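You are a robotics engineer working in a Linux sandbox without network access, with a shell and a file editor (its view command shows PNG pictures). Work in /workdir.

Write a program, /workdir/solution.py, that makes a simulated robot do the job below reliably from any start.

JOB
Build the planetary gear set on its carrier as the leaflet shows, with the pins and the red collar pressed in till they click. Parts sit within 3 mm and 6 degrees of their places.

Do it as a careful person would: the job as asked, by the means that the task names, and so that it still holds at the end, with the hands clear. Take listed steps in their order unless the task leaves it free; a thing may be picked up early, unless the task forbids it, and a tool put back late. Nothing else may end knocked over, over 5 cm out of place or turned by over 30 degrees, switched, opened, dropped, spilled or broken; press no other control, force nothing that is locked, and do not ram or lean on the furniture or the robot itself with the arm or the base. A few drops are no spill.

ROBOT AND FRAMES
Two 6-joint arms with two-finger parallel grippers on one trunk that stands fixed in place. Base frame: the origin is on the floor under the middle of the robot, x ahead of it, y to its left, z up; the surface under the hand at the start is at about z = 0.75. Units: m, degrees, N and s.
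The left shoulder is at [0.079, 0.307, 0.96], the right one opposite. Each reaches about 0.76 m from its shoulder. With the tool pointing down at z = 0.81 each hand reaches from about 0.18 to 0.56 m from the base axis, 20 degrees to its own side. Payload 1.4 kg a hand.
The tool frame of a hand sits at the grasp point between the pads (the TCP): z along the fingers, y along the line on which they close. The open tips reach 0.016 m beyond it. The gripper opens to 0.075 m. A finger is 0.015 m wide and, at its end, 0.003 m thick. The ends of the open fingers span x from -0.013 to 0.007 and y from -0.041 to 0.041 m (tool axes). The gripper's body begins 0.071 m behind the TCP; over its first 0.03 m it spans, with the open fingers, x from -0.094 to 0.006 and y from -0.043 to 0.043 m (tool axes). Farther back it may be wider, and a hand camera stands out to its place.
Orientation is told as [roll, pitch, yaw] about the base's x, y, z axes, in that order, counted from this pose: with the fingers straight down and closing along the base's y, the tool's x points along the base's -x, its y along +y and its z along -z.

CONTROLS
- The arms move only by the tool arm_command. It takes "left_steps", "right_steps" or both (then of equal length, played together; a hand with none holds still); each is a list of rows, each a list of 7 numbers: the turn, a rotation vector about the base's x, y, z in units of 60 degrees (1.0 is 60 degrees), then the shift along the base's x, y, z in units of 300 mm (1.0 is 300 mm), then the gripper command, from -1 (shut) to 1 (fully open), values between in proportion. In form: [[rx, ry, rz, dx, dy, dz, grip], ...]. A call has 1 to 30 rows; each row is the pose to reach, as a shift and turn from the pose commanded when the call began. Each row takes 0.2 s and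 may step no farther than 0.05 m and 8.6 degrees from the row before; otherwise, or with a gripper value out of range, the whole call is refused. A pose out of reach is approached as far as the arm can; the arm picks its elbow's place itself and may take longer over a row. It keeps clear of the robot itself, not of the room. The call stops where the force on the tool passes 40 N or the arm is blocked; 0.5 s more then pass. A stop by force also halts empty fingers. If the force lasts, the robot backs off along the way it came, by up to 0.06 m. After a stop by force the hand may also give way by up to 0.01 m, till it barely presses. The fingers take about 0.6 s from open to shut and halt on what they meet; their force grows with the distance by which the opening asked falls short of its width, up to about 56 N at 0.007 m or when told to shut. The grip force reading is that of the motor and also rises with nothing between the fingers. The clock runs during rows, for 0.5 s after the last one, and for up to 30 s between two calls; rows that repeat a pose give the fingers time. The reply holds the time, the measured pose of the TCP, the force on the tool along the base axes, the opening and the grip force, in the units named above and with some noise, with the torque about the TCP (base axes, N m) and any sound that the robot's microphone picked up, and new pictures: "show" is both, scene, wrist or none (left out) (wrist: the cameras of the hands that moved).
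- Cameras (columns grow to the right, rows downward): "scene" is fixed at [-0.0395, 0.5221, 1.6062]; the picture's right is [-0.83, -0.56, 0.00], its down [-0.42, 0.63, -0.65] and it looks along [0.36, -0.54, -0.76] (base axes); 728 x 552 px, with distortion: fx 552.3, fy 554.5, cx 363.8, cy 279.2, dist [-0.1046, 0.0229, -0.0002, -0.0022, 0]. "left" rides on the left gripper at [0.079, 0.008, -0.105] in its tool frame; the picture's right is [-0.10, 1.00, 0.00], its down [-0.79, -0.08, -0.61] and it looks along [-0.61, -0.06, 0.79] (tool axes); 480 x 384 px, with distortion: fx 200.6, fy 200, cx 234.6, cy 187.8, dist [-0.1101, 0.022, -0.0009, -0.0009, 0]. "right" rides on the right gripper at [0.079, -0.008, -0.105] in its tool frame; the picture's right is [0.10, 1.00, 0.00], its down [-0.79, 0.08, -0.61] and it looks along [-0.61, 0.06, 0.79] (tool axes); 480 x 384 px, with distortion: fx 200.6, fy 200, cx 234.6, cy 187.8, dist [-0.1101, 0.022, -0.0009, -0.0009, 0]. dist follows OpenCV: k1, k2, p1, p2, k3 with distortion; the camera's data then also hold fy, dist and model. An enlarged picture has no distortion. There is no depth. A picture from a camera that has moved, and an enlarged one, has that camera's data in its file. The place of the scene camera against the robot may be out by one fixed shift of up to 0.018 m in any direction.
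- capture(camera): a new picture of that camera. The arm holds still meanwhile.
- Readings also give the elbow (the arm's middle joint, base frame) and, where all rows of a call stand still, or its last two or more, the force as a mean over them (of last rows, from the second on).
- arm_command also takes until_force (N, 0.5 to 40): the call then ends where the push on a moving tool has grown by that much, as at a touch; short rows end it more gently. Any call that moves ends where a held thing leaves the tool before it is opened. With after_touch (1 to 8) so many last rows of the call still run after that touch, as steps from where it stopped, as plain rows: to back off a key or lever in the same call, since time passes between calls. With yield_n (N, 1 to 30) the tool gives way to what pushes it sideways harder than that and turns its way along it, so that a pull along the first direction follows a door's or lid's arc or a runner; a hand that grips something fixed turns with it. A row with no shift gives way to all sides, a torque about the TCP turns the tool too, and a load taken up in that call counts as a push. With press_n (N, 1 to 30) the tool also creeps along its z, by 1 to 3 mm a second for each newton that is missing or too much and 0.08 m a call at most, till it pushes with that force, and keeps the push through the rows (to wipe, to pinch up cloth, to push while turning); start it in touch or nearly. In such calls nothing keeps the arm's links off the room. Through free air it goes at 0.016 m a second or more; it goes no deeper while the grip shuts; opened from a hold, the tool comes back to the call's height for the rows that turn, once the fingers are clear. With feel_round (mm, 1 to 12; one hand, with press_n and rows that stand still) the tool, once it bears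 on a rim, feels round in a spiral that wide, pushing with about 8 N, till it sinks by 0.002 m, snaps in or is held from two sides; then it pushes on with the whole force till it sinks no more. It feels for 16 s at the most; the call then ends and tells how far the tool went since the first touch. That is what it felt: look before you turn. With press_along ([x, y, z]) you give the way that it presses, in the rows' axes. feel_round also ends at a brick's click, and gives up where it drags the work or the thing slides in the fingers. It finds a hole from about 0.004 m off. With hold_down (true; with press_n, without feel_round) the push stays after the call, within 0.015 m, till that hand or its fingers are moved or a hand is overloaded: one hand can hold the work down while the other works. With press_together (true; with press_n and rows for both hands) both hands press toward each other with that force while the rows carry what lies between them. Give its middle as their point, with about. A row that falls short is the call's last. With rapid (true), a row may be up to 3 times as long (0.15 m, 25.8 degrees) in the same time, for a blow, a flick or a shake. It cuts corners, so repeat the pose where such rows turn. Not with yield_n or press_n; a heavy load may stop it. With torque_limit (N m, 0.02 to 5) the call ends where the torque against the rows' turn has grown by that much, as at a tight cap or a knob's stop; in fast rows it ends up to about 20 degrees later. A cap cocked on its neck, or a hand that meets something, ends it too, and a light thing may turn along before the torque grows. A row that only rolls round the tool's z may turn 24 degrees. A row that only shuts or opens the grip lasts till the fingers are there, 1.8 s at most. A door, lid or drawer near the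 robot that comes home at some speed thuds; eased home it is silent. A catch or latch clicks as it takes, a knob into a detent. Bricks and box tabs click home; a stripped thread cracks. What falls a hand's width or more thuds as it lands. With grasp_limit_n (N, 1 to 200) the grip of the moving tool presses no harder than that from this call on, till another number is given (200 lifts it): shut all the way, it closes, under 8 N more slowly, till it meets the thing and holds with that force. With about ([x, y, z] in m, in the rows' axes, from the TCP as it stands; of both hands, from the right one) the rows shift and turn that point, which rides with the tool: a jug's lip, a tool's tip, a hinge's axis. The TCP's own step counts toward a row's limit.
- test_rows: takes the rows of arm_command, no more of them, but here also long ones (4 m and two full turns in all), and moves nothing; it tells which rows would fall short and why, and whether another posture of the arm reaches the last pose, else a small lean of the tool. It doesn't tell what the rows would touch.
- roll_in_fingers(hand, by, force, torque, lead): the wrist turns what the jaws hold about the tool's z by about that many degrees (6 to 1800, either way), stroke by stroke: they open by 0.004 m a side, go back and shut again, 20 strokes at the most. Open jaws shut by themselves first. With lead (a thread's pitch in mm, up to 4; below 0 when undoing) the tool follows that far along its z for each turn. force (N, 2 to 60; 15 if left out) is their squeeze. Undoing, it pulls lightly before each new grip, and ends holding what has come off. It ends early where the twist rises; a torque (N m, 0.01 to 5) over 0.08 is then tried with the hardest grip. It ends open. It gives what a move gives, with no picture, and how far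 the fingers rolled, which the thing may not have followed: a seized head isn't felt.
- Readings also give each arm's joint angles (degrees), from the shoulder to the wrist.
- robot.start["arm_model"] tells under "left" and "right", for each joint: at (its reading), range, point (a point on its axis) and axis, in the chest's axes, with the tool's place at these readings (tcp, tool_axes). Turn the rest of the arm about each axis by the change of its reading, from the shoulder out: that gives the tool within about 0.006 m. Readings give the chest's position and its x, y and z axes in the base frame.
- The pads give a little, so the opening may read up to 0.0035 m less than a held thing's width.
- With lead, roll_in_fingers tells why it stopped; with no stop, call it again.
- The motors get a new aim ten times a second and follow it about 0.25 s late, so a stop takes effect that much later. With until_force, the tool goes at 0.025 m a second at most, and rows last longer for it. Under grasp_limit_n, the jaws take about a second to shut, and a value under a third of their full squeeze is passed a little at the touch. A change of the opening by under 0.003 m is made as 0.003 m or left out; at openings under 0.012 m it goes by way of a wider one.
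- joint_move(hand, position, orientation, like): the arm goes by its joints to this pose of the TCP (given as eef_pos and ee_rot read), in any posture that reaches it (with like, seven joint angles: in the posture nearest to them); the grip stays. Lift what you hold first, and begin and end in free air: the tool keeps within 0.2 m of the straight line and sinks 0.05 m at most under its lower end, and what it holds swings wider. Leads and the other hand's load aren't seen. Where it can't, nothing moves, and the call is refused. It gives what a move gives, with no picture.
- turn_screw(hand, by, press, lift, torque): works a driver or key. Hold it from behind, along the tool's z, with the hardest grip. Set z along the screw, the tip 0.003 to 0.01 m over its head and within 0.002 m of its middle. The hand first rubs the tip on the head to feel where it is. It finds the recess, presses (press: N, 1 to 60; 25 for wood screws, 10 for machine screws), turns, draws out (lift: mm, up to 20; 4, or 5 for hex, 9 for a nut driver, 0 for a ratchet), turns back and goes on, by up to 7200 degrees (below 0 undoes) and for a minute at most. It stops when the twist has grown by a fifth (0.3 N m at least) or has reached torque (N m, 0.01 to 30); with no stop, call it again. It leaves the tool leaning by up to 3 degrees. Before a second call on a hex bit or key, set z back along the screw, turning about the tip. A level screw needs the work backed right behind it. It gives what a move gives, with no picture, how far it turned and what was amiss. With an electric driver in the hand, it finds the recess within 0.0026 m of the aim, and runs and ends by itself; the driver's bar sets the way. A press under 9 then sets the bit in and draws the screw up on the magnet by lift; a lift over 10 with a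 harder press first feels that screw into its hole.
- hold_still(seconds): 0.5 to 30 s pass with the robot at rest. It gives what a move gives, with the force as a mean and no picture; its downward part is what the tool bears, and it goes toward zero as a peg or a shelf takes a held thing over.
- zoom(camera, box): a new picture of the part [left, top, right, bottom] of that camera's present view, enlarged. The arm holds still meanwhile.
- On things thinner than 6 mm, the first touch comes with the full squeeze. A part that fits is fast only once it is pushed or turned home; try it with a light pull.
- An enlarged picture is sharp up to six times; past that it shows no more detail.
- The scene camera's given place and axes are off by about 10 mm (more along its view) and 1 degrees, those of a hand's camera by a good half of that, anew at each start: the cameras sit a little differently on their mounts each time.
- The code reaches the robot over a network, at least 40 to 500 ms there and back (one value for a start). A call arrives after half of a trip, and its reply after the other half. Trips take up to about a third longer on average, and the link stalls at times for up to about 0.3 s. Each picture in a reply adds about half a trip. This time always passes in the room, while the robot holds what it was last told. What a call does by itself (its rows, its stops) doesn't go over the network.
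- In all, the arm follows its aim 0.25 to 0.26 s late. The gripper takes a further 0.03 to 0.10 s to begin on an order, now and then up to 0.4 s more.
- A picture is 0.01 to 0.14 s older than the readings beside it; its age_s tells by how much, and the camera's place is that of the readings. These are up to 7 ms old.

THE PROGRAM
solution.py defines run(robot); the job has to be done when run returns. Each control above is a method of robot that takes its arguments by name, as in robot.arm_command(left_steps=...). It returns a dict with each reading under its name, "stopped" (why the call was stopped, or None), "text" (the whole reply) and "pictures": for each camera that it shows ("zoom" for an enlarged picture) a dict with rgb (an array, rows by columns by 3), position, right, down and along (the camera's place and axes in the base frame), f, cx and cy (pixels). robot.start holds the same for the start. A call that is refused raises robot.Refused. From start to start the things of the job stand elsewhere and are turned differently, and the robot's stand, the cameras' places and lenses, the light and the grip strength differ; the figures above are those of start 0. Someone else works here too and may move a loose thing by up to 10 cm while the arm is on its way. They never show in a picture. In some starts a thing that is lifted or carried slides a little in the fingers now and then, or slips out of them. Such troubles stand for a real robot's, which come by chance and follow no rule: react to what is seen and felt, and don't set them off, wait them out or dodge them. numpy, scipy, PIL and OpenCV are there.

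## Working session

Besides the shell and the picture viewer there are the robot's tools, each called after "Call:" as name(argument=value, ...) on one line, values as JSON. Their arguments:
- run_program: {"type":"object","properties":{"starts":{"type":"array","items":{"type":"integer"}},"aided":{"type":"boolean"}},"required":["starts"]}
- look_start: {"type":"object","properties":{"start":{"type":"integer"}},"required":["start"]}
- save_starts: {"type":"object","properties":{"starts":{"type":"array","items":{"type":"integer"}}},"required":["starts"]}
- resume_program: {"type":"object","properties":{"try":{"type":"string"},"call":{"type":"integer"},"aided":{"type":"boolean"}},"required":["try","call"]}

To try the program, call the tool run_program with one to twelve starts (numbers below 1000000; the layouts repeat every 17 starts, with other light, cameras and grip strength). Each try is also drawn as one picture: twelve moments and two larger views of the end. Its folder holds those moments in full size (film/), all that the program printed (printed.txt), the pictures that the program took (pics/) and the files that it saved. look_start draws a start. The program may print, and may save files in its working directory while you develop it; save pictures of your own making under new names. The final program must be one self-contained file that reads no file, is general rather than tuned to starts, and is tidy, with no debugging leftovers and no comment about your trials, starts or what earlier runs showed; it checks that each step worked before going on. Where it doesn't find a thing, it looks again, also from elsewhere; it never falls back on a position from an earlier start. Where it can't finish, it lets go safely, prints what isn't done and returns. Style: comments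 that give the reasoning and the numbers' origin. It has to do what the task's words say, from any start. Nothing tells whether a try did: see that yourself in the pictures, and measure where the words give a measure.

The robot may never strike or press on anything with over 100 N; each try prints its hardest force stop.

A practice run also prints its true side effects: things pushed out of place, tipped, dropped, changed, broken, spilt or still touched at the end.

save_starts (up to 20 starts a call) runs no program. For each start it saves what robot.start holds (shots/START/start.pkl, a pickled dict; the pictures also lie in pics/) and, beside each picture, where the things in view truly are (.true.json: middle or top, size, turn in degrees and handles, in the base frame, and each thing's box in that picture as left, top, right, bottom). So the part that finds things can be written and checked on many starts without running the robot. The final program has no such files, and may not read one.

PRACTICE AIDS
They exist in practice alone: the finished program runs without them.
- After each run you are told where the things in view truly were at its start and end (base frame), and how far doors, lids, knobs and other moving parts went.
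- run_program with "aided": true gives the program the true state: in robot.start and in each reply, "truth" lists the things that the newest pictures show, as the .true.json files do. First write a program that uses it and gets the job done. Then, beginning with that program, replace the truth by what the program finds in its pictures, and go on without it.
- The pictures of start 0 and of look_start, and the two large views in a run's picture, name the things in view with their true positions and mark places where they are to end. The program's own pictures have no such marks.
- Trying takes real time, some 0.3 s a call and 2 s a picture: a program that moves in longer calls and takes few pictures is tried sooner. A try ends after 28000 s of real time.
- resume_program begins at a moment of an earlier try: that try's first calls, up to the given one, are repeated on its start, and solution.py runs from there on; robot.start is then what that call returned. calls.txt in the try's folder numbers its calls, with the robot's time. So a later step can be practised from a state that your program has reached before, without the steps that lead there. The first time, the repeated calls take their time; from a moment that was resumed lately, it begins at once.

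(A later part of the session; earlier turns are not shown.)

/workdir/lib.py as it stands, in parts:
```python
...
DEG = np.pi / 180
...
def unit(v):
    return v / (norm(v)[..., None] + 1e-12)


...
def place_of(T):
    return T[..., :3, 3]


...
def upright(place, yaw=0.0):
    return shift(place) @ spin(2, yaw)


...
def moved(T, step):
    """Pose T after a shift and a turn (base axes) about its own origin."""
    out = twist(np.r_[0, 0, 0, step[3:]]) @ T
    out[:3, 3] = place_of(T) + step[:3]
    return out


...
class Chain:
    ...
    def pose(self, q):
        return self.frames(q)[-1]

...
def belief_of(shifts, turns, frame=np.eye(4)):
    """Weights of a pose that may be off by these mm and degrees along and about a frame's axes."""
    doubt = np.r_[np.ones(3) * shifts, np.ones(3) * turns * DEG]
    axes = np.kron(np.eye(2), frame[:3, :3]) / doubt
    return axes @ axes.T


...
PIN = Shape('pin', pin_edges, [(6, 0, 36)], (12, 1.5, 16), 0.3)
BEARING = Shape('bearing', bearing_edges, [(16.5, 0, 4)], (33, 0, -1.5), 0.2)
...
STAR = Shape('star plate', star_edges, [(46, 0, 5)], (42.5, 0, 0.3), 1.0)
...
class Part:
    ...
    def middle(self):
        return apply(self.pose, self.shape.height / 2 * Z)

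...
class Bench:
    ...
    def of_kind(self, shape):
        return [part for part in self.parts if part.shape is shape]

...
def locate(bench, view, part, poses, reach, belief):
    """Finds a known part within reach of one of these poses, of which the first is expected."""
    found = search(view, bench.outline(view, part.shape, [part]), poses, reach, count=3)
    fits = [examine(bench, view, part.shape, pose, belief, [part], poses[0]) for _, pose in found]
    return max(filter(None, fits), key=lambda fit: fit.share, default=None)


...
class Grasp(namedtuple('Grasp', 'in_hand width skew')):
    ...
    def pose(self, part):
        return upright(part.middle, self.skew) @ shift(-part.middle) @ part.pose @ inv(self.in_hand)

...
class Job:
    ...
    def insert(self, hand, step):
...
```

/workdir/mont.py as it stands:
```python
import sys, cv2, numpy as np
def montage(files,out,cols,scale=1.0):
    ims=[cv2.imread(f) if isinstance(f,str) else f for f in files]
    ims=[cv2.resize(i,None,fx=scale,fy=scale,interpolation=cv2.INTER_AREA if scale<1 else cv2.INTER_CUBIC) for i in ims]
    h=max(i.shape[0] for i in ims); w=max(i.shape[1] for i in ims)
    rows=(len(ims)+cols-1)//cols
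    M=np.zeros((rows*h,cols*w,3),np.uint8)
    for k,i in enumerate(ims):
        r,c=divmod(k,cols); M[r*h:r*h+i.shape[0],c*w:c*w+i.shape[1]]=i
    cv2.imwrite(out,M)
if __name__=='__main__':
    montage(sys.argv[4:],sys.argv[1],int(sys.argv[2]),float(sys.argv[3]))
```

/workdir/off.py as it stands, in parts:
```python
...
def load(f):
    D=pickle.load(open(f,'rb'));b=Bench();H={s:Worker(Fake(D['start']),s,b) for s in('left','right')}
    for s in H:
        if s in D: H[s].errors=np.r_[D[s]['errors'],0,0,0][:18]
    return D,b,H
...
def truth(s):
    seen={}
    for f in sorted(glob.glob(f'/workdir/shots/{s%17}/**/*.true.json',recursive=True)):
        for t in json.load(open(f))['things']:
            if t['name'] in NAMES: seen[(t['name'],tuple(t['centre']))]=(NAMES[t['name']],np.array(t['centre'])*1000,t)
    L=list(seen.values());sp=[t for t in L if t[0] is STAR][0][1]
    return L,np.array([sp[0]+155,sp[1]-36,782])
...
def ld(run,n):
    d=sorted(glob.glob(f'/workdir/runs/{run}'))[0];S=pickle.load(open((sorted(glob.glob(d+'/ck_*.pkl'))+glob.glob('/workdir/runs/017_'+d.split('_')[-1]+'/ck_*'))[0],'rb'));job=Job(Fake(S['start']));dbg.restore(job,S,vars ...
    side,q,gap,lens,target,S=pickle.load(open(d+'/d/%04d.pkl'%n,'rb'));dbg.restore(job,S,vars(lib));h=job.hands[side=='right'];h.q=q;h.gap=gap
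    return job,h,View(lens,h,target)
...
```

View /workdir/v/a.png

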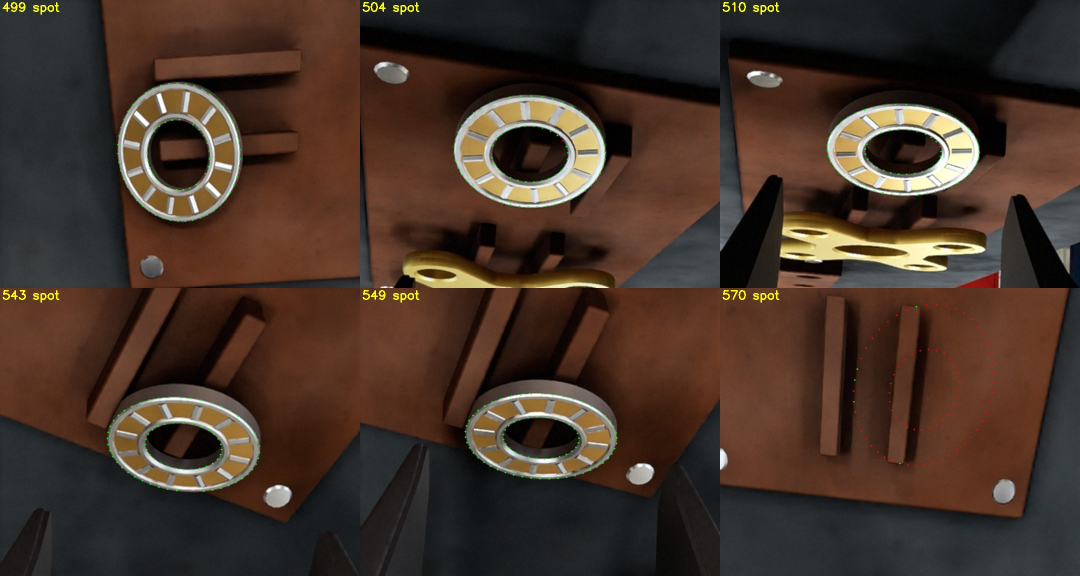

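```bash
cd /workdir && cat off.py && cat > o41.py <<'E'
from off import *
for n in (499,504,510,538,543,549):
    job,h,v=ld('038_start50',n)
    part=job.bench.of_kind(BEARING)[0]
    print(n,'est normal',part.pose[:3,2].round(2),part.middle.round(1),'ray',unit(v.eye-part.middle).round(2))
    for tx,ty in ((0,0),(15,0),(-15,0),(0,15),(0,-15)):
        p=moved(upright(place_of(part.pose),0),np.r_[0,0,0,tx*DEG,ty*DEG,0])
        f=locate(job.bench,v,part,[p],6,belief_of(10,15))
        if f: print('    ',tx,ty,f.pose[:3,2].round(2),place_of(f.pose).round(1),round(f.share,3),round(f.support,3))
S=pickle.load(open('runs/038_start50/d/0499.pkl','rb'))[-1]
print([t for t in S['truth'] if 'bear' in t['name']])
E
python3 o41.py; for r in runs/*start16 runs/*start33; do echo $r; grep -h -E 'PICK.*bear|TROUBLE.*bear|gripped 3[2-9]' $r/log.txt 2>/dev/null | head -8| cut -c1-120; done
```

```text
# offline helpers
import pickle,glob,json,re,cv2,numpy as np
from lib import *
from mont import montage
np.set_printoptions(precision=2,suppress=True,linewidth=170)
class Fake:
    Refused=KeyError
    def __init__(s,start): s.start=start
def mkview(hands,d):
    h=hands[d[0]];h.q=d[1];h.gap=d[2];v=View(d[3],h,d[4] if len(d)>4 else None)
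    if v.target is None:
        r=v.pose[:3,:3]@[(240-d[3]['cx'])/d[3]['f'],(192-d[3]['cy'])/d[3]['f'],1];v.target=v.eye+r*(760-v.eye[2])/r[2]
    return v
def load(f):
    D=pickle.load(open(f,'rb'));b=Bench();H={s:Worker(Fake(D['start']),s,b) for s in('left','right')}
    for s in H:
        if s in D: H[s].errors=np.r_[D[s]['errors'],0,0,0][:18]
    return D,b,H
NAMES={'pinion pin':PIN,'planet pinion':PINION,'centre gear':SUN,'ring gear':RING,'lock collar':COLLAR,'needle thrust bearing':BEARING,'star plate':STAR}
def truth(s):
    seen={}
    for f in sorted(glob.glob(f'/workdir/shots/{s%17}/**/*.true.json',recursive=True)):
        for t in json.load(open(f))['things']:
            if t['name'] in NAMES: seen[(t['name'],tuple(t['centre']))]=(NAMES[t['name']],np.array(t['centre'])*1000,t)
    L=list(seen.values());sp=[t for t in L if t[0] is STAR][0][1]
    return L,np.array([sp[0]+155,sp[1]-36,782])
def draw(v,E=None,T=None,s=2,im=None,agree=None,col=(0,255,0)):
    if im is None: im=cv2.resize(v.lens['rgb'][...,::-1],None,fx=s,fy=s,interpolation=cv2.INTER_CUBIC)
    if E is not None:
      for i,u in enumerate((v.pixels(apply(T,E[:,:3]))+.5)*s-.5):
        if abs(u).max()<1e4: cv2.circle(im,(int(u[0]*16),int(u[1]*16)),18,col if agree is None or agree[i]>.3 else (0,0,255),-1,cv2.LINE_AA,4)
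    return im
def drawfit(f,s=2,im=None): return draw(f.view,f.edges,f.pose,s,im,f.agree)
def fitdims(make,p0,free,items,its=4,doubt=(20,20,20,.2,.2,.2)):
    """items: [view,pose]; make(p)->edges(eye)"""
    p=np.array(p0,float)
    for it in range(its):
        H=1e-3*np.eye(len(free));g=0;fits=[]
        for item in items:
            v,T=item[:2];db=item[2] if len(item)>2 else doubt
            def ol(T,p=None):
                E=make(P if p is None else p)(apply(inv(T),v.eye));return E[~v.behind_fingers(apply(T,E[:,:3]))]
            P=p;f=refine(v,ol,T,db,prior=item[3] if len(item)>3 else None);item[1]=T=f.pose;fits.append(f);E=f.edges
            if len(E)<10: continue
            found,n,w=trace(v,E,T,3);X_=apply(T,E[:,:3]);u=v.pixels(X_);r=((found-u)*n).sum(1)
            Jt=np.stack([((v.pixels(X_+.01*e)-u)*n).sum(1)/.01 for e in np.eye(3)],1);J=np.c_[Jt,np.cross(X_-place_of(T),Jt)];Jp=[]
            for k in free:
                E2=ol(T,p+1e-3*np.eye(len(p))[k]);j=norm(E[:,None,:3]-E2[None,:,:3]).argmin(1);d=((v.pixels(apply(T,E2[j,:3]))-u)*n).sum(1)/1e-3;Jp.append(np.where(abs(d)<100,d,0))
            Jp=np.array(Jp).T;W=w/(1+(r/1.5)**2);B=np.diag(1/np.array(db)**2)
            Jp=Jp-J@np.linalg.solve((J.T*W)@J+B,(J.T*W)@Jp);H=H+(Jp.T*W)@Jp;g=g+(Jp.T*W)@r
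        p[free]+=np.linalg.solve(H,g)
    return p,np.sqrt(np.diag(np.linalg.inv(H))),fits
def cropfit(f,size=330,rad=None):
    u=f.view.pixels(apply(f.pose,f.edges[:,:3])) if len(f.edges) else np.array([[0,0],[480,384.]]);c=(u.max(0)+u.min(0))/2;w=(u.max(0)-u.min(0)).max()*.75+8;s=size/(2*w)
    im=cv2.warpAffine(f.view.lens['rgb'][...,::-1].copy(),np.array([[s,0,-(c[0]-w)*s],[0,s,-(c[1]-w)*s]]),(size,size),flags=cv2.INTER_CUBIC)
    if len(f.edges):
      for a,q in zip(f.agree,(u-c+w)*s): cv2.circle(im,(int(q[0]*16),int(q[1]*16)),16,(0,255,0) if a>.3 else (0,0,255),-1,cv2.LINE_AA,4)
    return im
def drawmap(b,s=.8):
    im=np.dstack([(b.clutter*255/290)*(b.clutter>22),b.bare*90+(b.clutter==TRAY)*60,((b.clutter>0)&(b.clutter<=22))*200]).astype(np.uint8)
    im[b.clutter>22]+=np.array([0,0,60],np.uint8)
    for p in b.parts:
        for r in p.rims(): im[b.footprint(r)]={PIN:(255,255,255),PINION:(0,255,255),SUN:(255,255,0),RING:(255,0,255)}.get(p.shape,(160,160,160))
    return cv2.resize(im[100:500,80:700][::-1,::-1],None,fx=s,fy=s,interpolation=cv2.INTER_AREA)
import lib,dbg
def ld(run,n):
    d=sorted(glob.glob(f'/workdir/runs/{run}'))[0];S=pickle.load(open((sorted(glob.glob(d+'/ck_*.pkl'))+glob.glob('/workdir/runs/017_'+d.split('_')[-1]+'/ck_*'))[0],'rb'));job=Job(Fake(S['start']));dbg.restore(job,S,vars(lib))
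    side,q,gap,lens,target,S=pickle.load(open(d+'/d/%04d.pkl'%n,'rb'));dbg.restore(job,S,vars(lib));h=job.hands[side=='right'];h.q=q;h.gap=gap
    return job,h,View(lens,h,target)
def nearest(job,p,shape=None): return min([x for x in job.bench.parts if shape in(None,x.shape)],key=lambda x:norm(x.middle-p))
def crop(v,p,r,size,*fits):
    c=v.pixels(p);w=r*v.lens['f']/apply(v.to_camera,p)[2];s=size/(2*w)
    im=cv2.warpAffine(v.lens['rgb'][...,::-1].copy(),np.array([[s,0,-(c[0]-w)*s],[0,s,-(c[1]-w)*s]]),(size,size),flags=cv2.INTER_CUBIC)
    for f in fits:
      if f is not None and len(f.edges):
        for a,q in zip(f.agree,(v.pixels(apply(f.pose,f.edges[:,:3]))-c+w)*s): cv2.circle(im,(int(q[0]*16),int(q[1]*16)),18,(0,255,0) if a>.3 else (0,0,255),-1,cv2.LINE_AA,4)
    return im
def label(im,t): cv2.putText(im,t,(3,14),0,.5,(0,255,255));return im
dbg.attach(vars(lib))
499 est normal [ 0.03 -0.28  0.96] [ 313.4 -150.8  760.4] ray [-0.07 -0.    1.  ]
     0 0 [ 0.04 -0.28  0.96] [ 314.5 -150.4  758.8] 0.974 0.974
     15 0 [ 0.04 -0.28  0.96] [ 314.5 -150.4  758.7] 0.974 0.974
     -15 0 [-0.19  0.28  0.94] [ 315.  -151.8  760.1] 0.934 0.934
     0 15 [ 0.04 -0.28  0.96] [ 314.5 -150.4  758.8] 0.987 0.987
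     0 -15 [-0.2   0.27  0.94] [ 315.1 -151.8  759.6] 0.947 0.947
504 est normal [ 0.04 -0.28  0.96] [ 314.6 -151.   760.7] ray [ 0.16 -0.87  0.46]
     0 0 [ 0.03 -0.08  1.  ] [ 316.2 -148.1  760.1] 0.526 0.526
     15 0 [ 0.04 -0.32  0.95] [ 316.3 -149.5  759.2] 0.987 0.987
510 est normal [ 0.04 -0.31  0.95] [ 316.5 -150.5  761.4] ray [ 0.17 -0.93  0.31]
     0 0 [ 0.06 -0.13  0.99] [ 315.  -142.5  758.9] 0.565 0.565
     15 0 [ 0.03 -0.31  0.95] [ 315.8 -149.1  759.2] 0.987 0.987
538 est normal [ 0.03 -0.31  0.95] [ 316.  -150.6  761.3] ray [ 0.02 -0.07  1.  ]
     0 0 [0.02 0.15 0.99] [ 314.3 -150.8  760.3] 1.0 1.0
     15 0 [ 0.03 -0.27  0.96] [ 314.2 -149.6  759.9] 0.974 0.974
     -15 0 [0.01 0.15 0.99] [ 314.3 -150.8  760.3] 1.0 1.0
     0 15 [0.02 0.15 0.99] [ 314.3 -150.8  760.3] 0.987 0.987
     0 -15 [0.01 0.15 0.99] [ 314.3 -150.8  760.4] 1.0 1.0
543 est normal [ 0.04 -0.28  0.96] [ 314.3 -150.2  761.8] ray [-0.3   0.5   0.81]
     15 0 [ 0.01 -0.31  0.95] [ 316.  -151.2  759.3] 0.987 0.987
     0 -15 [-0.13 -0.21  0.97] [ 311.7 -143.9  767.8] 0.567 0.567
549 est normal [ 0.01 -0.31  0.95] [ 315.2 -150.4  763.5] ray [-0.29  0.56  0.78]
     0 0 [-0.01 -0.15  0.99] [ 314.1 -145.7  763.7] 0.539 0.539
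     15 0 [ 0.01 -0.31  0.95] [ 316.  -150.9  759.4] 0.974 0.974
     0 15 [ 0.03 -0.1   0.99] [ 316.  -149.7  758.2] 0.532 0.532
     0 -15 [-0.11 -0.24  0.96] [ 314.8 -146.7  768.1] 0.501 0.501
[{'name': 'needle thrust bearing', 'centre': [0.315, -0.151, 0.761], 'size': [0.033, 0.033, 0.004], 'yaw': -89.0, 'tilt': 18, 'foot_top_z': [0.754, 0.768]}]
runs/014_start16
runs/016_start16
runs/017_start16
runs/018_start16
runs/019_start16
runs/020_start16
runs/021_start16
 368 gripped 34.70 [-0.3 0.1 0.0 0.2 -0.0 0.2]
runs/029_start33
 320 gripped 34.80 [4.5 -2.1 2.1 -0.3 -0.5 -0.3]
 490 gripped 34.80 [0.7 -0.2 2.2 0.1 -0.4 -0.0]
 590 PICK left bearing [314.9 -143.0 774.8 -82.3 38.5 -0.6] 0.00
 605 gripped 35.50 [-2.5 -0.7 -0.0 0.2 0.5 -0.5]
 609 TROUBLE the bearing slipped out of the fingers
 630 PICK left bearing [321.1 -162.0 772.9 -69.0 33.8 -1.2] 0.00
 646 TROUBLE the fingers missed the bearing
 652 PICK left bearing [316.0 -179.6 768.5 -23.8 39.5 5.1] 0.00
```

```bash
cd /workdir && cat src/m3_vision.py | sed -n '95,262p'; sed -n '/^def resting_belief/,/^def resting_poses/p;/^def locate/,/^def [a-z]*(/p' src/m7_survey.py
```

```text
    """The dark mouth of a bore: the foot of its chamfer where that shows, else the rim."""
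    foot = arc(radius, top - chamfer, count, -LIGHT, centre)
    shows = ((Z - foot[:, 6:9]) * (eye - foot[:, :3])).sum(1) > 0
    return np.where(shows[:, None], foot, arc(radius + chamfer, top, count, -LIGHT, centre))


def silhouette(profile, count, eye, colour):
    """Outline of a turned, convex body; profile lists its (radius, z) corners from the bottom up.
    A corner is on the outline where one face beside it is turned to the eye and the other not."""
    faces = unit(np.diff([(0, profile[0][1]), *profile, (0, profile[-1][1])], axis=0))
    parts = []
    for k, (radius, z) in enumerate(profile):
        rim = arc(radius, z, count, colour)
        below, above = (rim[:, 6:9] * dz - Z * dr for dr, dz in faces[k:k + 2])
        ray = eye - rim[:, :3]
        rim[:, 6:9] = unit(below + above)
        parts.append(rim[(below * ray).sum(1) * (above * ray).sum(1) < 0])
        if k and profile[k - 1][0] == radius:
            low = profile[k - 1][1]
            parts.append(flanks(radius, low, z, int((z - low) / 2), eye, colour))
    return np.vstack(parts)


def behind_cylinder(points, eye, radius, low, high):
    """Which points a cylinder round the z axis hides from the eye."""
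    ray = eye - points
    ends = np.sort((np.array([low, high]) - points[..., 2:]) / (ray[..., 2:] + 1e-9)).clip(0, 1)
    nearest = -(points * ray)[..., :2].sum(-1) / (norm(ray[..., :2]) ** 2 + 1e-9)
    nearest = nearest.clip(ends[..., 0], ends[..., 1])[..., None]
    return (ends[..., 1] > ends[..., 0]) & (norm((points + nearest * ray)[..., :2]) < radius)


def trace(view, edges, pose, reach):
    """Looks across each edge for the nearest clear step in the picture.
    Gives the pixels found, the edges' normals there and the steps' strength from 0 to 1."""
    pixel = view.pixels(apply(pose, edges[:, :3]))
    along = unit(view.pixels(apply(pose, edges[:, :3] + 0.1 * edges[:, 3:6])) - pixel)
    outward = view.pixels(apply(pose, edges[:, :3] + 0.1 * edges[:, 6:9])) - pixel
    normal = along[:, ::-1] * [1, -1]
    normal *= np.where((normal * outward).sum(1) < 0, -1, 1)[:, None]
    offsets = np.arange(-reach - 1, reach + 1.01, 0.5)
    across = pixel[:, None] + offsets[:, None] * normal[:, None]
    profile = sum(view.sample(across + k * along[:, None]) for k in (-1, 0, 1)) / 3
    steps, offsets = profile[:, :-2] - profile[:, 2:], offsets[1:-1]
    step = np.where(edges[:, 9:].any(1)[:, None], (steps * edges[:, None, 9:]).sum(2),
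                    norm(steps) / np.sqrt(3))
    peak = (step[:, 1:-1] >= step[:, :-2]) & (step[:, 1:-1] > step[:, 2:])
    merit = peak * np.sqrt(step[:, 1:-1].clip(0)) * np.exp(-(offsets[1:-1] / reach) ** 2 / 1.3)
    best, row = merit.argmax(1) + 1, np.arange(len(edges))
    a, b, c = step[row, best - 1], step[row, best], step[row, best + 1]
    offset = offsets[best] + 0.25 * (a - c) / np.minimum(a - 2 * b + c, -1e-6)
    # Steps under 2 grey levels a pixel are grain; from 10 on they count in full.
    strength = np.where(merit.max(1) > 0, ((b - 2) / 8).clip(0, 1), 0)
    return pixel + offset[:, None] * normal, normal, strength


class Fit:
    """A pose found in a picture. support is the share of the visible edges that agree with it."""

    def __init__(self, view, pose, edges, agree):
        self.view, self.pose, self.edges, self.agree = view, pose, edges, agree
        self.seen = view.to_camera @ pose   # which a later calibration leaves unchanged
        self.support = agree.sum() / max(len(agree), 12)


def belief_of(shifts, turns, frame=np.eye(4)):
    """Weights of a pose that may be off by these mm and degrees along and about a frame's axes."""
    doubt = np.r_[np.ones(3) * shifts, np.ones(3) * turns * DEG]
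    axes = np.kron(np.eye(2), frame[:3, :3]) / doubt
    return axes @ axes.T


def keeping_distance(belief, ray):
    """The same belief, for a thing whose apparent size is not to be trusted: it only takes the
    likeliest place on the line of sight."""
    normal = np.r_[unit(belief[:3, :3] @ ray), 0, 0, 0]
    return belief + np.outer(normal, normal) / 0.1 ** 2


def refine(view, outline, pose, belief, prior=None, reaches=(6, 4, 3, 2, 2)):
    """Moves a pose until the edges that outline(pose) gives lie on the picture's, while belief
    draws it to the prior pose. Blur and glare shift all edges of one colour in or out by some
    tenths of a millimetre, so that swell is fitted too."""
    prior, swell = pose if prior is None else prior, np.zeros(3)
    belief = block_diag(belief, np.eye(3) / 0.25 ** 2)
    detail = view.lens['f'] / norm(place_of(pose) - view.eye)          # pixels to a millimetre
    for reach in np.rint(np.array(reaches) * max(1, detail / 3)):
        plain = outline(pose)
        if len(plain) < 6:
            return Fit(view, pose, plain, np.zeros(len(plain)))
        kind = np.eye(3)[np.rint(plain[:, 9:].sum(1)).astype(int)]
        edges = plain.copy()
        for step in range(3):
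            edges[:, :3] = plain[:, :3] + (kind @ swell)[:, None] * plain[:, 6:9]
            if step == 0:
                found, normal, strength = trace(view, edges, pose, reach)
            points = apply(pose, edges[:, :3])
            pixel = view.pixels(points)
            miss = ((found - pixel) * normal).sum(1)
            slope = np.stack([((view.pixels(points + 0.01 * e) - pixel) * normal).sum(1) / 0.01
                              for e in (X, Y, Z)], 1)
            outward = (slope @ pose[:3, :3] * edges[:, 6:9]).sum(1)
            slope = np.c_[slope, np.cross(points - place_of(pose), slope), kind * outward[:, None]]
            # Neighbouring points err alike, so each counts as good to one pixel only.
            weighted = slope.T * strength / (1 + (miss / (0.3 * reach)) ** 2)
            pull = weighted @ miss + belief @ np.r_[change(pose, prior), -swell]
            update = np.linalg.solve(weighted @ slope + belief, pull)
            pose, swell = moved(pose, update[:6]), swell + update[6:]
        agree = strength * (abs(miss) < max(1, 0.35 * detail))
    return Fit(view, pose, edges, agree)


def search(view, outline, poses, reach, level=False, count=1):
    """Slides the edges of each pose up to reach across the picture, in a level plane or in one
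    that faces the camera. Gives the best places as (score from 0 to 1, pose)."""
    tables = [outline(pose) for pose in poses]
    if min(map(len, tables)) < 6:
        return []
    middle = apply(poses[0], tables[0][:, :3]).mean(0)
    normal = Z if level else unit(view.eye - middle)
    first = X if level else unit(np.cross(view.pose[:3, 1], normal))
    axes = np.array([first, np.cross(normal, first)])
    cell = max(0.4, reach / 190)

    def flatten(points):
        ray = points - view.eye
        onto = view.eye + ray * ((middle - view.eye) @ normal / (ray @ normal))[:, None]
        return (onto - middle) @ axes.T / cell

    half = int(max(abs(flatten(apply(T, E[:, :3]))).max() for T, E in zip(poses, tables))) + 2
    span = int(reach / cell)
    ticks = np.arange(-span - half, span + half + 1) * cell
    pixels = view.pixels(middle + np.stack(np.meshgrid(ticks, ticks), -1) @ axes)
    patch = cv2.GaussianBlur(view.sample(pixels), (0, 0), 1.3)
    seen = view.inside(pixels)[..., None]
    fields, scores = {}, []
    for pose, edges in zip(poses, tables):
        spot = flatten(apply(pose, edges[:, :3]))
        across = unit(flatten(apply(pose, edges[:, :3] + 0.1 * edges[:, 3:6])) - spot)[:, ::-1]
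        across *= [1, -1]
        outward = flatten(apply(pose, edges[:, :3] + 0.1 * edges[:, 6:9])) - spot
        across *= -np.sign((across * outward).sum(1))[:, None]
        score = 0
        for colour in np.unique(edges[:, 9:], axis=0):
            signed, rows = colour.any(), (edges[:, 9:] == colour).all(1)
            if tuple(colour) not in fields:
                grey = patch @ (colour if signed else LIGHT).astype(np.float32)
                slope = np.dstack([cv2.Sobel(grey, -1, 1, 0), cv2.Sobel(grey, -1, 0, 1)])
                slope *= seen / (norm(slope)[..., None] + 16)   # strong and faint edges count alike
                fields[tuple(colour)] = slope if signed else doubled(slope)
            kernel = np.zeros((2 * half + 1, 2 * half + 1, 2), np.float32)
            column, row = (spot[rows].round().astype(int) + half).T
            np.add.at(kernel, (row, column), across[rows] if signed else doubled(across[rows]))
            score = score + cv2.matchTemplate(fields[tuple(colour)], kernel, cv2.TM_CCORR)
        scores.append(score / len(edges))
    best, which, found = np.max(scores, 0), np.argmax(scores, 0), []
    for _ in range(count):
        row, column = np.unravel_index(best.argmax(), best.shape)
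        offset = (np.array([column, row]) - span) * cell @ axes
        found.append((best[row, column], shift(offset) @ poses[which[row, column]]))
        cv2.circle(best, (int(column), int(row)), int(min(reach / 4, 12) / cell), -1.0, -1)
    return found


def doubled(v):
    """Vectors at twice their angle, which makes opposite slopes the same."""
    x, y = v[..., 0], v[..., 1]
    return np.stack([x * x - y * y, 2 * x * y], -1) / (norm(v)[..., None] + 1e-6)
def resting_belief(shape, reach):
    """Thin parts lie on rails, or aslant beside one; the others flat on the bench."""
    if shape in (BEARING, STAR):
        return belief_of([reach, reach, 6], 12)
    return belief_of([reach, reach, 2], [1.5, 1.5, 12])


def examine(bench, view, shape, pose, belief, without=(), prior=None):
    """Fits a shape near a pose; None unless the picture bears it out."""
    # A tilt of a few degrees moves the edges of the large ring a long way.
    reaches = (12, 9) * (shape is RING) + (6, 4, 3, 2, 2)
    fit = refine(view, bench.outline(view, shape, without), pose, belief, prior, reaches)
    dbg.LAST = fit  #D
    fit.share = fit.agree.sum() / len(shape.seen_from(view.eye, fit.pose))
    fit.toothed = False
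    if shape.teeth:
        clarity, turned = bench.teeth(view, shape, fit.pose, without)
        if clarity > 0.48:                  # gears give over 0.53, things like them under 0.42
            fit.toothed, fit.pose = True, turned
    # The ring is dark on a dark mat, so it is known mainly by its teeth.
    needed = 0.25 if shape is RING else 0.5
    return fit if fit.support > needed and fit.share > needed / 2 else None


def locate(bench, view, part, poses, reach, belief):
def locate(bench, view, part, poses, reach, belief):
    """Finds a known part within reach of one of these poses, of which the first is expected."""
    """Finds a known part within reach of one of these poses, of which the first is expected."""
    found = search(view, bench.outline(view, part.shape, [part]), poses, reach, count=3)
    found = search(view, bench.outline(view, part.shape, [part]), poses, reach, count=3)
    fits = [examine(bench, view, part.shape, pose, belief, [part], poses[0]) for _, pose in found]
    fits = [examine(bench, view, part.shape, pose, belief, [part], poses[0]) for _, pose in found]
    return max(filter(None, fits), key=lambda fit: fit.share, default=None)
    return max(filter(None, fits), key=lambda fit: fit.share, default=None)




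def discover(bench, shape, views, poses_at=resting_poses, least=0.6, missed=()):
def discover(bench, shape, views, poses_at=resting_poses, least=0.6, missed=()):
    """Adds the parts of this kind that the pictures show and that are not known yet. Real ones
    show over 0.8 of their edges, corners of other things up to 0.7; each look in vain that was
    taken at a place counts against it."""
    fits = []
    for view in views:
        found = search(view, lambda pose: shape.seen_from(view.eye, pose),
                       poses_at(shape, view.target), 170, level=True, count=SET[shape] + 1)
        for score, pose in found:
            if score > (0.25 if shape.teeth else 0.5 if shape is STAR else 0.68):
                fit = examine(bench, view, shape, pose, resting_belief(shape, 5), bench.parts)
                if fit and (fit.toothed or not shape.teeth):
                    middle = Part(shape, fit.pose).middle
                    fit.merit = (0.9 + fit.share / 10 if fit.toothed else fit.share) - 0.15 * sum(
                        norm(place - middle) < 10 for place in missed)
                    fits.append(fit)
    for fit in sorted(fits, key=lambda fit: -fit.merit):
        part = Part(shape, fit.pose)
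        known = any(part.clashes(other) for other in bench.parts if other.shape is not CARRIER)
        # Only what lies on the carrier's disc is that high, and nothing fits far under it.
        out = min(norm((other.middle - part.middle)[:2]) for other in bench.of_kind(CARRIER))
        possible = out < 64 if part.middle[2] > TABLE + DISC - 5 else out > 55
        possible &= bench.clutter[bench.cells(part.middle)] < 3 * LOW or bench.bare[
            norm(bench.spots - part.middle) < shape.radius + 20].any()      # else it is a drawing
        if possible and not known and fit.merit > least and len(bench.of_kind(shape)) < SET[shape]:
            bench.parts.append(part)


def sweep(hand, offset=0):
    """Overlapping pictures of this hand's half of the bench, as far as either arm reaches."""
    views = []
    rows = (70, 230, 390) if hand.outward > 0 else (-90, -240, -390)
    for k, y in enumerate(rows):
        for x in (260, 410, 560, 710)[::(-1) ** k]:
            view = hand.inspect(np.array([x - offset, y + offset, TABLE + 10]), 120, 300)
            if view:
                views.append(view)
    hand.park()
    return views


def find_carrier(bench, view, place, reach, yaws):
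    outline = bench.outline(view, CARRIER, bench.parts)
    poses = [on_bench(place, yaw, DISC) for yaw in yaws]
    fits = [refine(view, outline, pose, belief_of(30, 6), reaches=(10, 6, 4, 3, 2, 2))
            for score, pose in search(view, outline, poses, reach, level=True) if score > 0.2]
    return fits[0] if fits and fits[0].support > 0.6 and len(fits[0].edges) > 120 else None


def find_fingers(hand):
    """Takes a picture of the open fingers. Gives where the point between their tips is in the
    camera's axes, or None if they don't stand out. Their gap tells the distance."""
    view = hand.look(apply(hand.tool(), TIPS), 50)
    edges = finger_edges(view.gap)
    ray = unit(apply(view.tool, TIPS) - view.eye)
    poses = shift(np.arange(-28, 29, 4)[:, None] * ray) @ view.tool
    for _, pose in search(view, lambda pose: edges, poses, 14):
        fit = refine(view, lambda pose: edges, pose, belief_of(10, 0.3))
        dbg.log('fingers', hand.side, fit.support, apply(inv(view.tool) @ fit.pose, TIPS) - TIPS)  #D
        return apply(fit.seen, TIPS) if fit.support > 0.6 else None


def calibrate(hands, fits, tips, carrier):
    """Sets the hands' errors and the carrier's place so that all pictures show it there, level,
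    and show the fingertips where they are."""
    # Likely sizes of the errors, from the task's description of arms and cameras.
    likely = np.r_[[0.7 * DEG] * 3, [3 * DEG] * 3, [10] * 3, [9] * 3, [0.5 * DEG] * 3, [0.3] * 3]
    noise = np.r_[[0.5] * 3, [0.2 * DEG] * 3]

    def misses(x):
        pose, out = on_bench(x[:2], x[2] * DEG, DISC), [x[3:]]
        for hand, errors in zip(hands, x[3:].reshape(len(hands), -1) * likely):
            own = [fit for fit in fits if fit.view.hand is hand]
            cameras = hand.camera(np.reshape([fit.view.q for fit in own], (-1, 6)), errors)
            out += [change(pose, camera @ fit.seen) / noise for camera, fit in zip(cameras, own)]
            out += [(apply(hand.mount(errors), seen) - TIPS) / 0.4 for seen in tips[hand.side]]
        return np.concatenate(out)

    start = np.concatenate([carrier.pose[:2, 3], [yaw_of(carrier.pose) / DEG]]
                           + [hand.errors / likely for hand in hands])
    result = least_squares(misses, start, loss='soft_l1', f_scale=2, max_nfev=25)
    carrier.pose = on_bench(result.x[:2], result.x[2] * DEG, DISC)
    for hand, errors in zip(hands, result.x[3:].reshape(len(hands), -1) * likely):
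        hand.errors = errors


def set_up(hands, bench, carrier):
    """Each hand looks at the carrier from well spread postures and is calibrated on it."""
    fits, tips = [], {hand.side: [] for hand in hands}
    for hand in hands:
        poses = hand.viewpoints(place_of(carrier.pose), 220)
        poses = poses[:max(12, len(poses) * 2 // 3)]
        for k, pose in enumerate(spread_out(poses, hand.joints(poses), 8)):
            hand.travel(pose)
            seen = find_fingers(hand) if len(tips[hand.side]) < 4 else None
            if seen is not None:
                tips[hand.side].append(seen)
            view = hand.look(place_of(carrier.pose), 85 if k else 105)
            yaws = yaw_of(carrier.pose) + np.arange(-8, 9, 4) * DEG
            fit = find_carrier(bench, view, place_of(carrier.pose), 50, yaws)
            if fit:
                fits.append(fit)
                if k in (0, 3):
                    calibrate(hands, fits, tips, carrier)
        calibrate(hands, fits, tips, carrier)
        hand.park()


def survey(hands, bench, offset):
    """Finds the carrier, calibrates the hands on it and then finds the parts. Gives the carrier."""
    bench.parts.clear()
    for hand in hands:
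        hand.park()
    views = [view for hand in hands for view in sweep(hand, offset)]
    fits = [find_carrier(bench, view, view.target, 130, np.arange(-45, 45, 7.5) * DEG)
            for view in views if abs(view.target[1]) < 260]
    fits = [fit for fit in fits if fit]
    if not fits:
        raise Trouble('the carrier was not found')
    best = max(fits, key=lambda fit: fit.agree.sum()).pose
    carrier = Part(CARRIER, on_bench(place_of(best), yaw_of(best), DISC))
    bench.parts.append(carrier)
    set_up(hands, bench, carrier)
    for view in views:
        view.refresh()
    for hand in hands:
        bench.take_in([view for view in views if view.hand is hand])
    bench.map_clutter()
    for shape in SET:
        discover(bench, shape, views)
    bench.map_clutter()
    return carrier
```

```bash
cd /workdir && sed -n '60,265p' src/m2_arm.py; python3 - <<'E'
import sys; sys.path.insert(0,'/workdir')
from off import *
for s in range(17):
    L,_=truth(s)
    print(s,[(t[2]['name'][:6],t[1].round(),t[2]['tilt']) for t in L if t[0] in (BEARING,STAR) or (t[0] is not PIN and t[2]['tilt']>2) or (t[0] is PIN and (t[1][2]>757 or t[2]['tilt']<88))])
E
```

```text
    def pose(self, q):
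        return self.frames(q)[-1]

    def jacobian(self, q):
        *joints, tool = self.frames(q)
        axis = np.array([T[:3, k] for T, k in zip(joints, self.AXES)])
        lever = place_of(tool) - place_of(np.array(joints))
        return np.vstack([np.cross(axis, lever).T, axis.T])

    def solve(self, T):
        """Joint angles, elbow up; out of reach, those of the stretched arm."""
        wrist = place_of(T) - T[..., :3, :3] @ self.offset - self.base
        swivel = np.arctan2(wrist[..., 1], wrist[..., 0])
        M = spin(2, -swivel) @ T
        pitch = np.arctan2(M[..., 0, 2], M[..., 2, 2]) % (2 * np.pi)
        out = norm(wrist[..., :2]) - self.crank - self.link * np.sin(pitch)
        up = wrist[..., 2] - self.link * np.cos(pitch)
        a, b = self.upper, self.fore
        elbow = np.arccos(np.clip((out ** 2 + up ** 2 - a * a - b * b) / (2 * a * b), -1, 1))
        shoulder = np.arctan2(out, up) - np.arctan2(b * np.sin(elbow), a + b * np.cos(elbow))
        return np.stack([swivel, shoulder, elbow, pitch - shoulder - elbow,
                         -np.arcsin(np.clip(M[..., 1, 2], -1, 1)),
                         np.arctan2(M[..., 1, 0], M[..., 1, 1])], -1)


def joint_errors(q, errors):
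    out = np.zeros_like(q) + errors[:6]
    # Counted from a posture in the middle of the work, so that the offsets stay small.
    level = np.sin(np.cumsum(q[..., 1:4], -1)) - [0.4, 0.9, 0.3]
    out[..., 1:4] += level @ SAG.T * (1 + errors[15:])
    return out


class Hand:
    """One arm with its gripper and camera.

    The readings come from the motors and miss the true pose by an offset in each joint and a
    shift of the whole arm; the camera sits a little off its nominal mount. These errors are
    measured on the carrier and the fingertips, and all poses that a Hand takes or gives are
    corrected by them.
    """

    def __init__(self, robot, side):
        self.robot, self.side = robot, side
        self.chain = Chain(robot.start, side)
        self.lens = robot.start['pictures'][side]
        self.nominal_mount = inv(self.chain.first_pose) @ picture_pose(self.lens)
        self.errors = np.zeros(18)          # 6 joints, 3 shift, 6 camera mount, 3 extra sag
        self.opening = OPEN                 # as commanded
        self.q = self.chain.solve(self.chain.first_pose)
        self.aim = self.q.copy()            # joint angles of the commanded pose
        self.clicked = False                # whether a part has been heard to snap in
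        self.take_reading(robot.start)
        self.held, self.in_hand = None, np.eye(4)   # a part, and its pose in tool axes
        self.held_gap, self.taken = 0.0, np.eye(4)  # the opening and that pose as it was taken
        self.lead = np.zeros(6)             # what the command adds to make up for friction and sag

    def take_reading(self, reply):
        q = self.chain.solve(read_pose(reply, self.side))
        q[0] = np.clip(self.q[0], q[0] - PLAY, q[0] + PLAY)
        self.q, self.posture = q, reply[self.side + '_joint angles']
        self.gap = reply[self.side + '_finger_gap'] * 1000
        self.force = np.array(reply[self.side + '_ft_force'])
        self.stopped = reply['stopped'] or 'out of reach' in reply['text']
        self.clicked |= any(sound in str(reply.get('heard')) for sound in ('snap', 'click'))

    def tool(self, q=None, errors=None):
        q = self.q if q is None else q
        errors = self.errors if errors is None else errors
        return shift(errors[6:9]) @ self.chain.pose(q + joint_errors(q, errors))

    def mount(self, errors=None):
        return moved(self.nominal_mount, (self.errors if errors is None else errors)[9:15])

    def camera(self, q=None, errors=None):
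        return self.tool(q, errors) @ self.mount(errors)

    def joints(self, T):
        true = self.chain.solve(shift(-self.errors[6:9]) @ T)
        return true - joint_errors(true - joint_errors(true, self.errors), self.errors)

    def leeway(self, T):
        """Angle left to the nearest joint limit. An arm that is stretched, or whose wrist is
        over its own base, follows badly; both count as limits."""
        q = self.joints(T)
        room = np.minimum(q - self.chain.low, self.chain.high - q).min(-1)
        wrist = norm((place_of(self.chain.frames(q)[4]) - self.chain.base)[..., :2])
        return np.minimum(np.minimum(room, q[..., 2] - 16 * DEG), (wrist - 130) / 200)

    @property
    def load(self):
        return self.held.shape.weight if self.held else 0.0

    def command_for(self, q, push=0.0):
        """Joint angles to command so that the soft arm comes to rest at q, bears its load and
        pushes down with this force (N). Just commanding a lower pose would also shove sideways,
        so each joint is bent by what it yields."""
        force = (self.load - push) * Z
        lever = self.chain.pose(q)[:3, :3] @ place_of(self.in_hand)
        q = q + self.chain.jacobian(q).T @ np.r_[force, np.cross(lever, force)] / STIFFNESS
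        q = self.chain.solve(moved(self.chain.pose(q), self.lead))
        return np.clip(q, self.chain.low + 0.5 * DEG, self.chain.high - 0.5 * DEG)

    def rows(self, aims):
        """These joint angles as the robot takes them: shifts and turns from the present command."""
        origin, grip = self.chain.pose(self.aim), float(min(2 * self.opening / OPEN - 1, 1))
        steps = np.array([change(origin, T) for T in self.chain.pose(np.array(aims))])
        rows = np.c_[steps[:, 3:] / (60 * DEG), steps[:, :3] / 300, np.full(len(steps), grip)]
        return {self.side + '_steps': rows.tolist()}

    def send(self, aims, **options):
        self.take_reading(self.robot.arm_command(**self.rows(aims), **options))
        self.aim = aims[-1]
        if self.stopped:                    # the robot then commands the pose it has got to
            self.aim, self.lead = self.q.copy(), np.zeros(6)
        if self.held and self.gap < self.held_gap - 5:
            part = self.held
            part.pose = self.tool() @ self.in_hand
            self.held, self.in_hand = None, np.eye(4)
            raise Missing('the %s slipped out of the fingers' % part.shape.name, part)

    def play(self, aims):
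        """Commands these joint angles, one to a row, with rows filled in wherever a step would
        pass the robot's limit of 50 mm or 8.6 degrees."""
        todo = [self.aim]
        for aim in aims:
            poses = self.chain.pose(np.linspace(todo[-1], aim, 5))
            step = np.max([norm(change(A, B).reshape(2, 3)) for A, B in zip(poses, poses[1:])], 0)
            count = int(max(4 * step / [44, 7.6 * DEG])) + 1
            todo += list(np.linspace(todo[-1], aim, count + 1)[1:])
        for first in range(1, len(todo), 30):
            self.send(todo[first:first + 30])
            if self.stopped:
                return

    def follow(self, path, pace=1.0):
        """Runs along a path of joint angles, easing in and out so that the soft arm doesn't swing.
        At pace 1 a row averages 22 mm or 4 degrees."""
        path = np.array([self.aim] + [self.command_for(q) for q in path])
        poses = self.chain.pose(path)
        steps = np.array([norm(change(A, B).reshape(2, 3)) for A, B in zip(poses, poses[1:])])
        length = np.r_[0, np.cumsum((steps / [22, 4 * DEG]).max(1) + 1e-9)]
        count = int(length[-1] / pace) + 2
        eased = (1 - np.cos(np.pi * np.arange(1, count + 1) / count)) / 2 * length[-1]
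        aims = np.transpose([np.interp(eased, length, column) for column in path.T])
        self.play([*aims, aims[-1], aims[-1]])  # two more rows let the arm come to rest

    def go(self, goal, pace=0.5):
        """Moves the tool along a straight line."""
        start = self.tool()
        step = change(start, goal)
        count = int(max(norm(step[:3]) / 10, norm(step[3:]) / (5 * DEG))) + 1
        self.follow([self.joints(moved(start, step * (k + 1) / count)) for k in range(count)], pace)

    def correct(self, goal):
        """Adds part of the present miss to the lead; all of it would overshoot, because friction
        lets go in jerks. The robot itself leaves turns under half a degree undone."""
        miss = change(self.tool() @ self.in_hand, goal @ self.in_hand)
        miss[3:] *= norm(miss[3:]) > 0.6 * DEG
        limit = np.r_[[30] * 3, [10 * DEG] * 3]
        self.lead = np.clip(self.lead + 0.65 * miss, -limit, limit)

    def relax(self):
        """After a search or a stop, the robot's command is not known. A move by the joints to where
        the arm already is sets it anew, and takes the push off."""
        stopped, self.lead = self.stopped, np.zeros(6)
        self.aim = self.command_for(self.q)
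        T = self.chain.pose(self.aim) @ spin(1, np.pi)
        angles = np.arctan2(T[2, 1], T[2, 2]), -np.arcsin(T[2, 0]), np.arctan2(T[1, 0], T[0, 0])
        with suppress(self.robot.Refused):
            self.take_reading(self.robot.joint_move(
                hand=self.side, position=(place_of(T) / 1000).tolist(),
                orientation=np.degrees(angles).tolist(), like=self.posture))
        self.stopped = stopped

    def push(self, goal, force):
        """Pushes down with this force for a moment. The robot takes an arm that ends a call far
        behind its command for blocked, so the push eases off within the same call."""
        forces = [*np.linspace(3, force, 5)[1:], force - 0.2, force / 2, 3, 3]
        self.play([self.command_for(self.joints(goal), force) for force in forces])
        if self.stopped:
            self.relax()

    def feel_in(self, force):
        """Has the robot feel round on a rim, and then push down till nothing sinks any more."""
        self.send([self.aim] * 3, press_n=force, feel_round=4, press_along=[0, 0, -1])
        dbg.log('FEEL', [v for k, v in dbg.P.last.items() if 'first touch' in k])  #D
        self.relax()

    def grip(self, opening):
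        self.opening = opening
        self.play([self.aim] * 2)

    def look(self, point, radius):
        """An enlarged picture that takes in this radius round a point."""
        lens = self.lens
        seen = apply(inv(self.camera()), np.asarray(point, float))
        # Past six times, a box 64 pixels high, enlarging shows no more.
        half = np.array([1.25, 1]) * np.clip(lens['f'] * radius / max(seen[2], 1), 32, 190)
        size = np.array(lens['rgb'].shape[1::-1])
        middle = np.clip(project(lens, seen), half, size - half)
        box = [int(round(v)) for v in (*(middle - half), *(middle + half))]
        picture = self.robot.zoom(camera=self.side, box=box)['pictures']['zoom']
        dbg.creep(self, picture_pose(picture))  #D
        return View(picture, self, point)
0 [('needle', array([ 265., -146.,  764.]), 0), ('star p', array([255., -44., 764.]), 0)]
1 [('needle', array([305., -88., 764.]), 0), ('star p', array([305.,   6., 764.]), 0)]
2 [('needle', array([ 305., -138.,  764.]), 0), ('star p', array([305., -44., 764.]), 0)]
3 [('needle', array([455., -38., 764.]), 0), ('star p', array([455.,  56., 764.]), 0)]
4 [('needle', array([345.,  12., 764.]), 0), ('star p', array([355., 106., 764.]), 0)]
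5 [('needle', array([415.,   5., 764.]), 0), ('star p', array([405., 106., 764.]), 0)]
6 [('needle', array([345., -41., 764.]), 0), ('star p', array([355.,  56., 764.]), 0)]
7 [('needle', array([ 405., -138.,  764.]), 0), ('star p', array([405., -44., 764.]), 0)]
8 [('needle', array([355., -88., 764.]), 0), ('star p', array([355.,   6., 764.]), 0)]
9 [('needle', array([ 394., -147.,  764.]), 0), ('star p', array([405., -44., 764.]), 0)]
10 [('needle', array([305., -88., 764.]), 0), ('star p', array([305.,   6., 764.]), 0)]
11 [('needle', array([305., -88., 764.]), 0), ('star p', array([305.,   6., 764.]), 0)]
12 [('needle', array([355., -38., 764.]), 0), ('star p', array([355.,  56., 764.]), 0)]
13 [('needle', array([304., -48., 764.]), 0), ('star p', array([305.,  56., 764.]), 0)]
14 [('needle', array([242., -89., 763.]), 27), ('star p', array([255.,   6., 764.]), 0), ('pinion', array([255., 101., 760.]), 90)]
15 [('needle', array([355.,  12., 764.]), 0), ('star p', array([355., 106., 764.]), 0)]
16 [('needle', array([ 315., -151.,  761.]), 18), ('star p', array([305., -44., 764.]), 0)]
```

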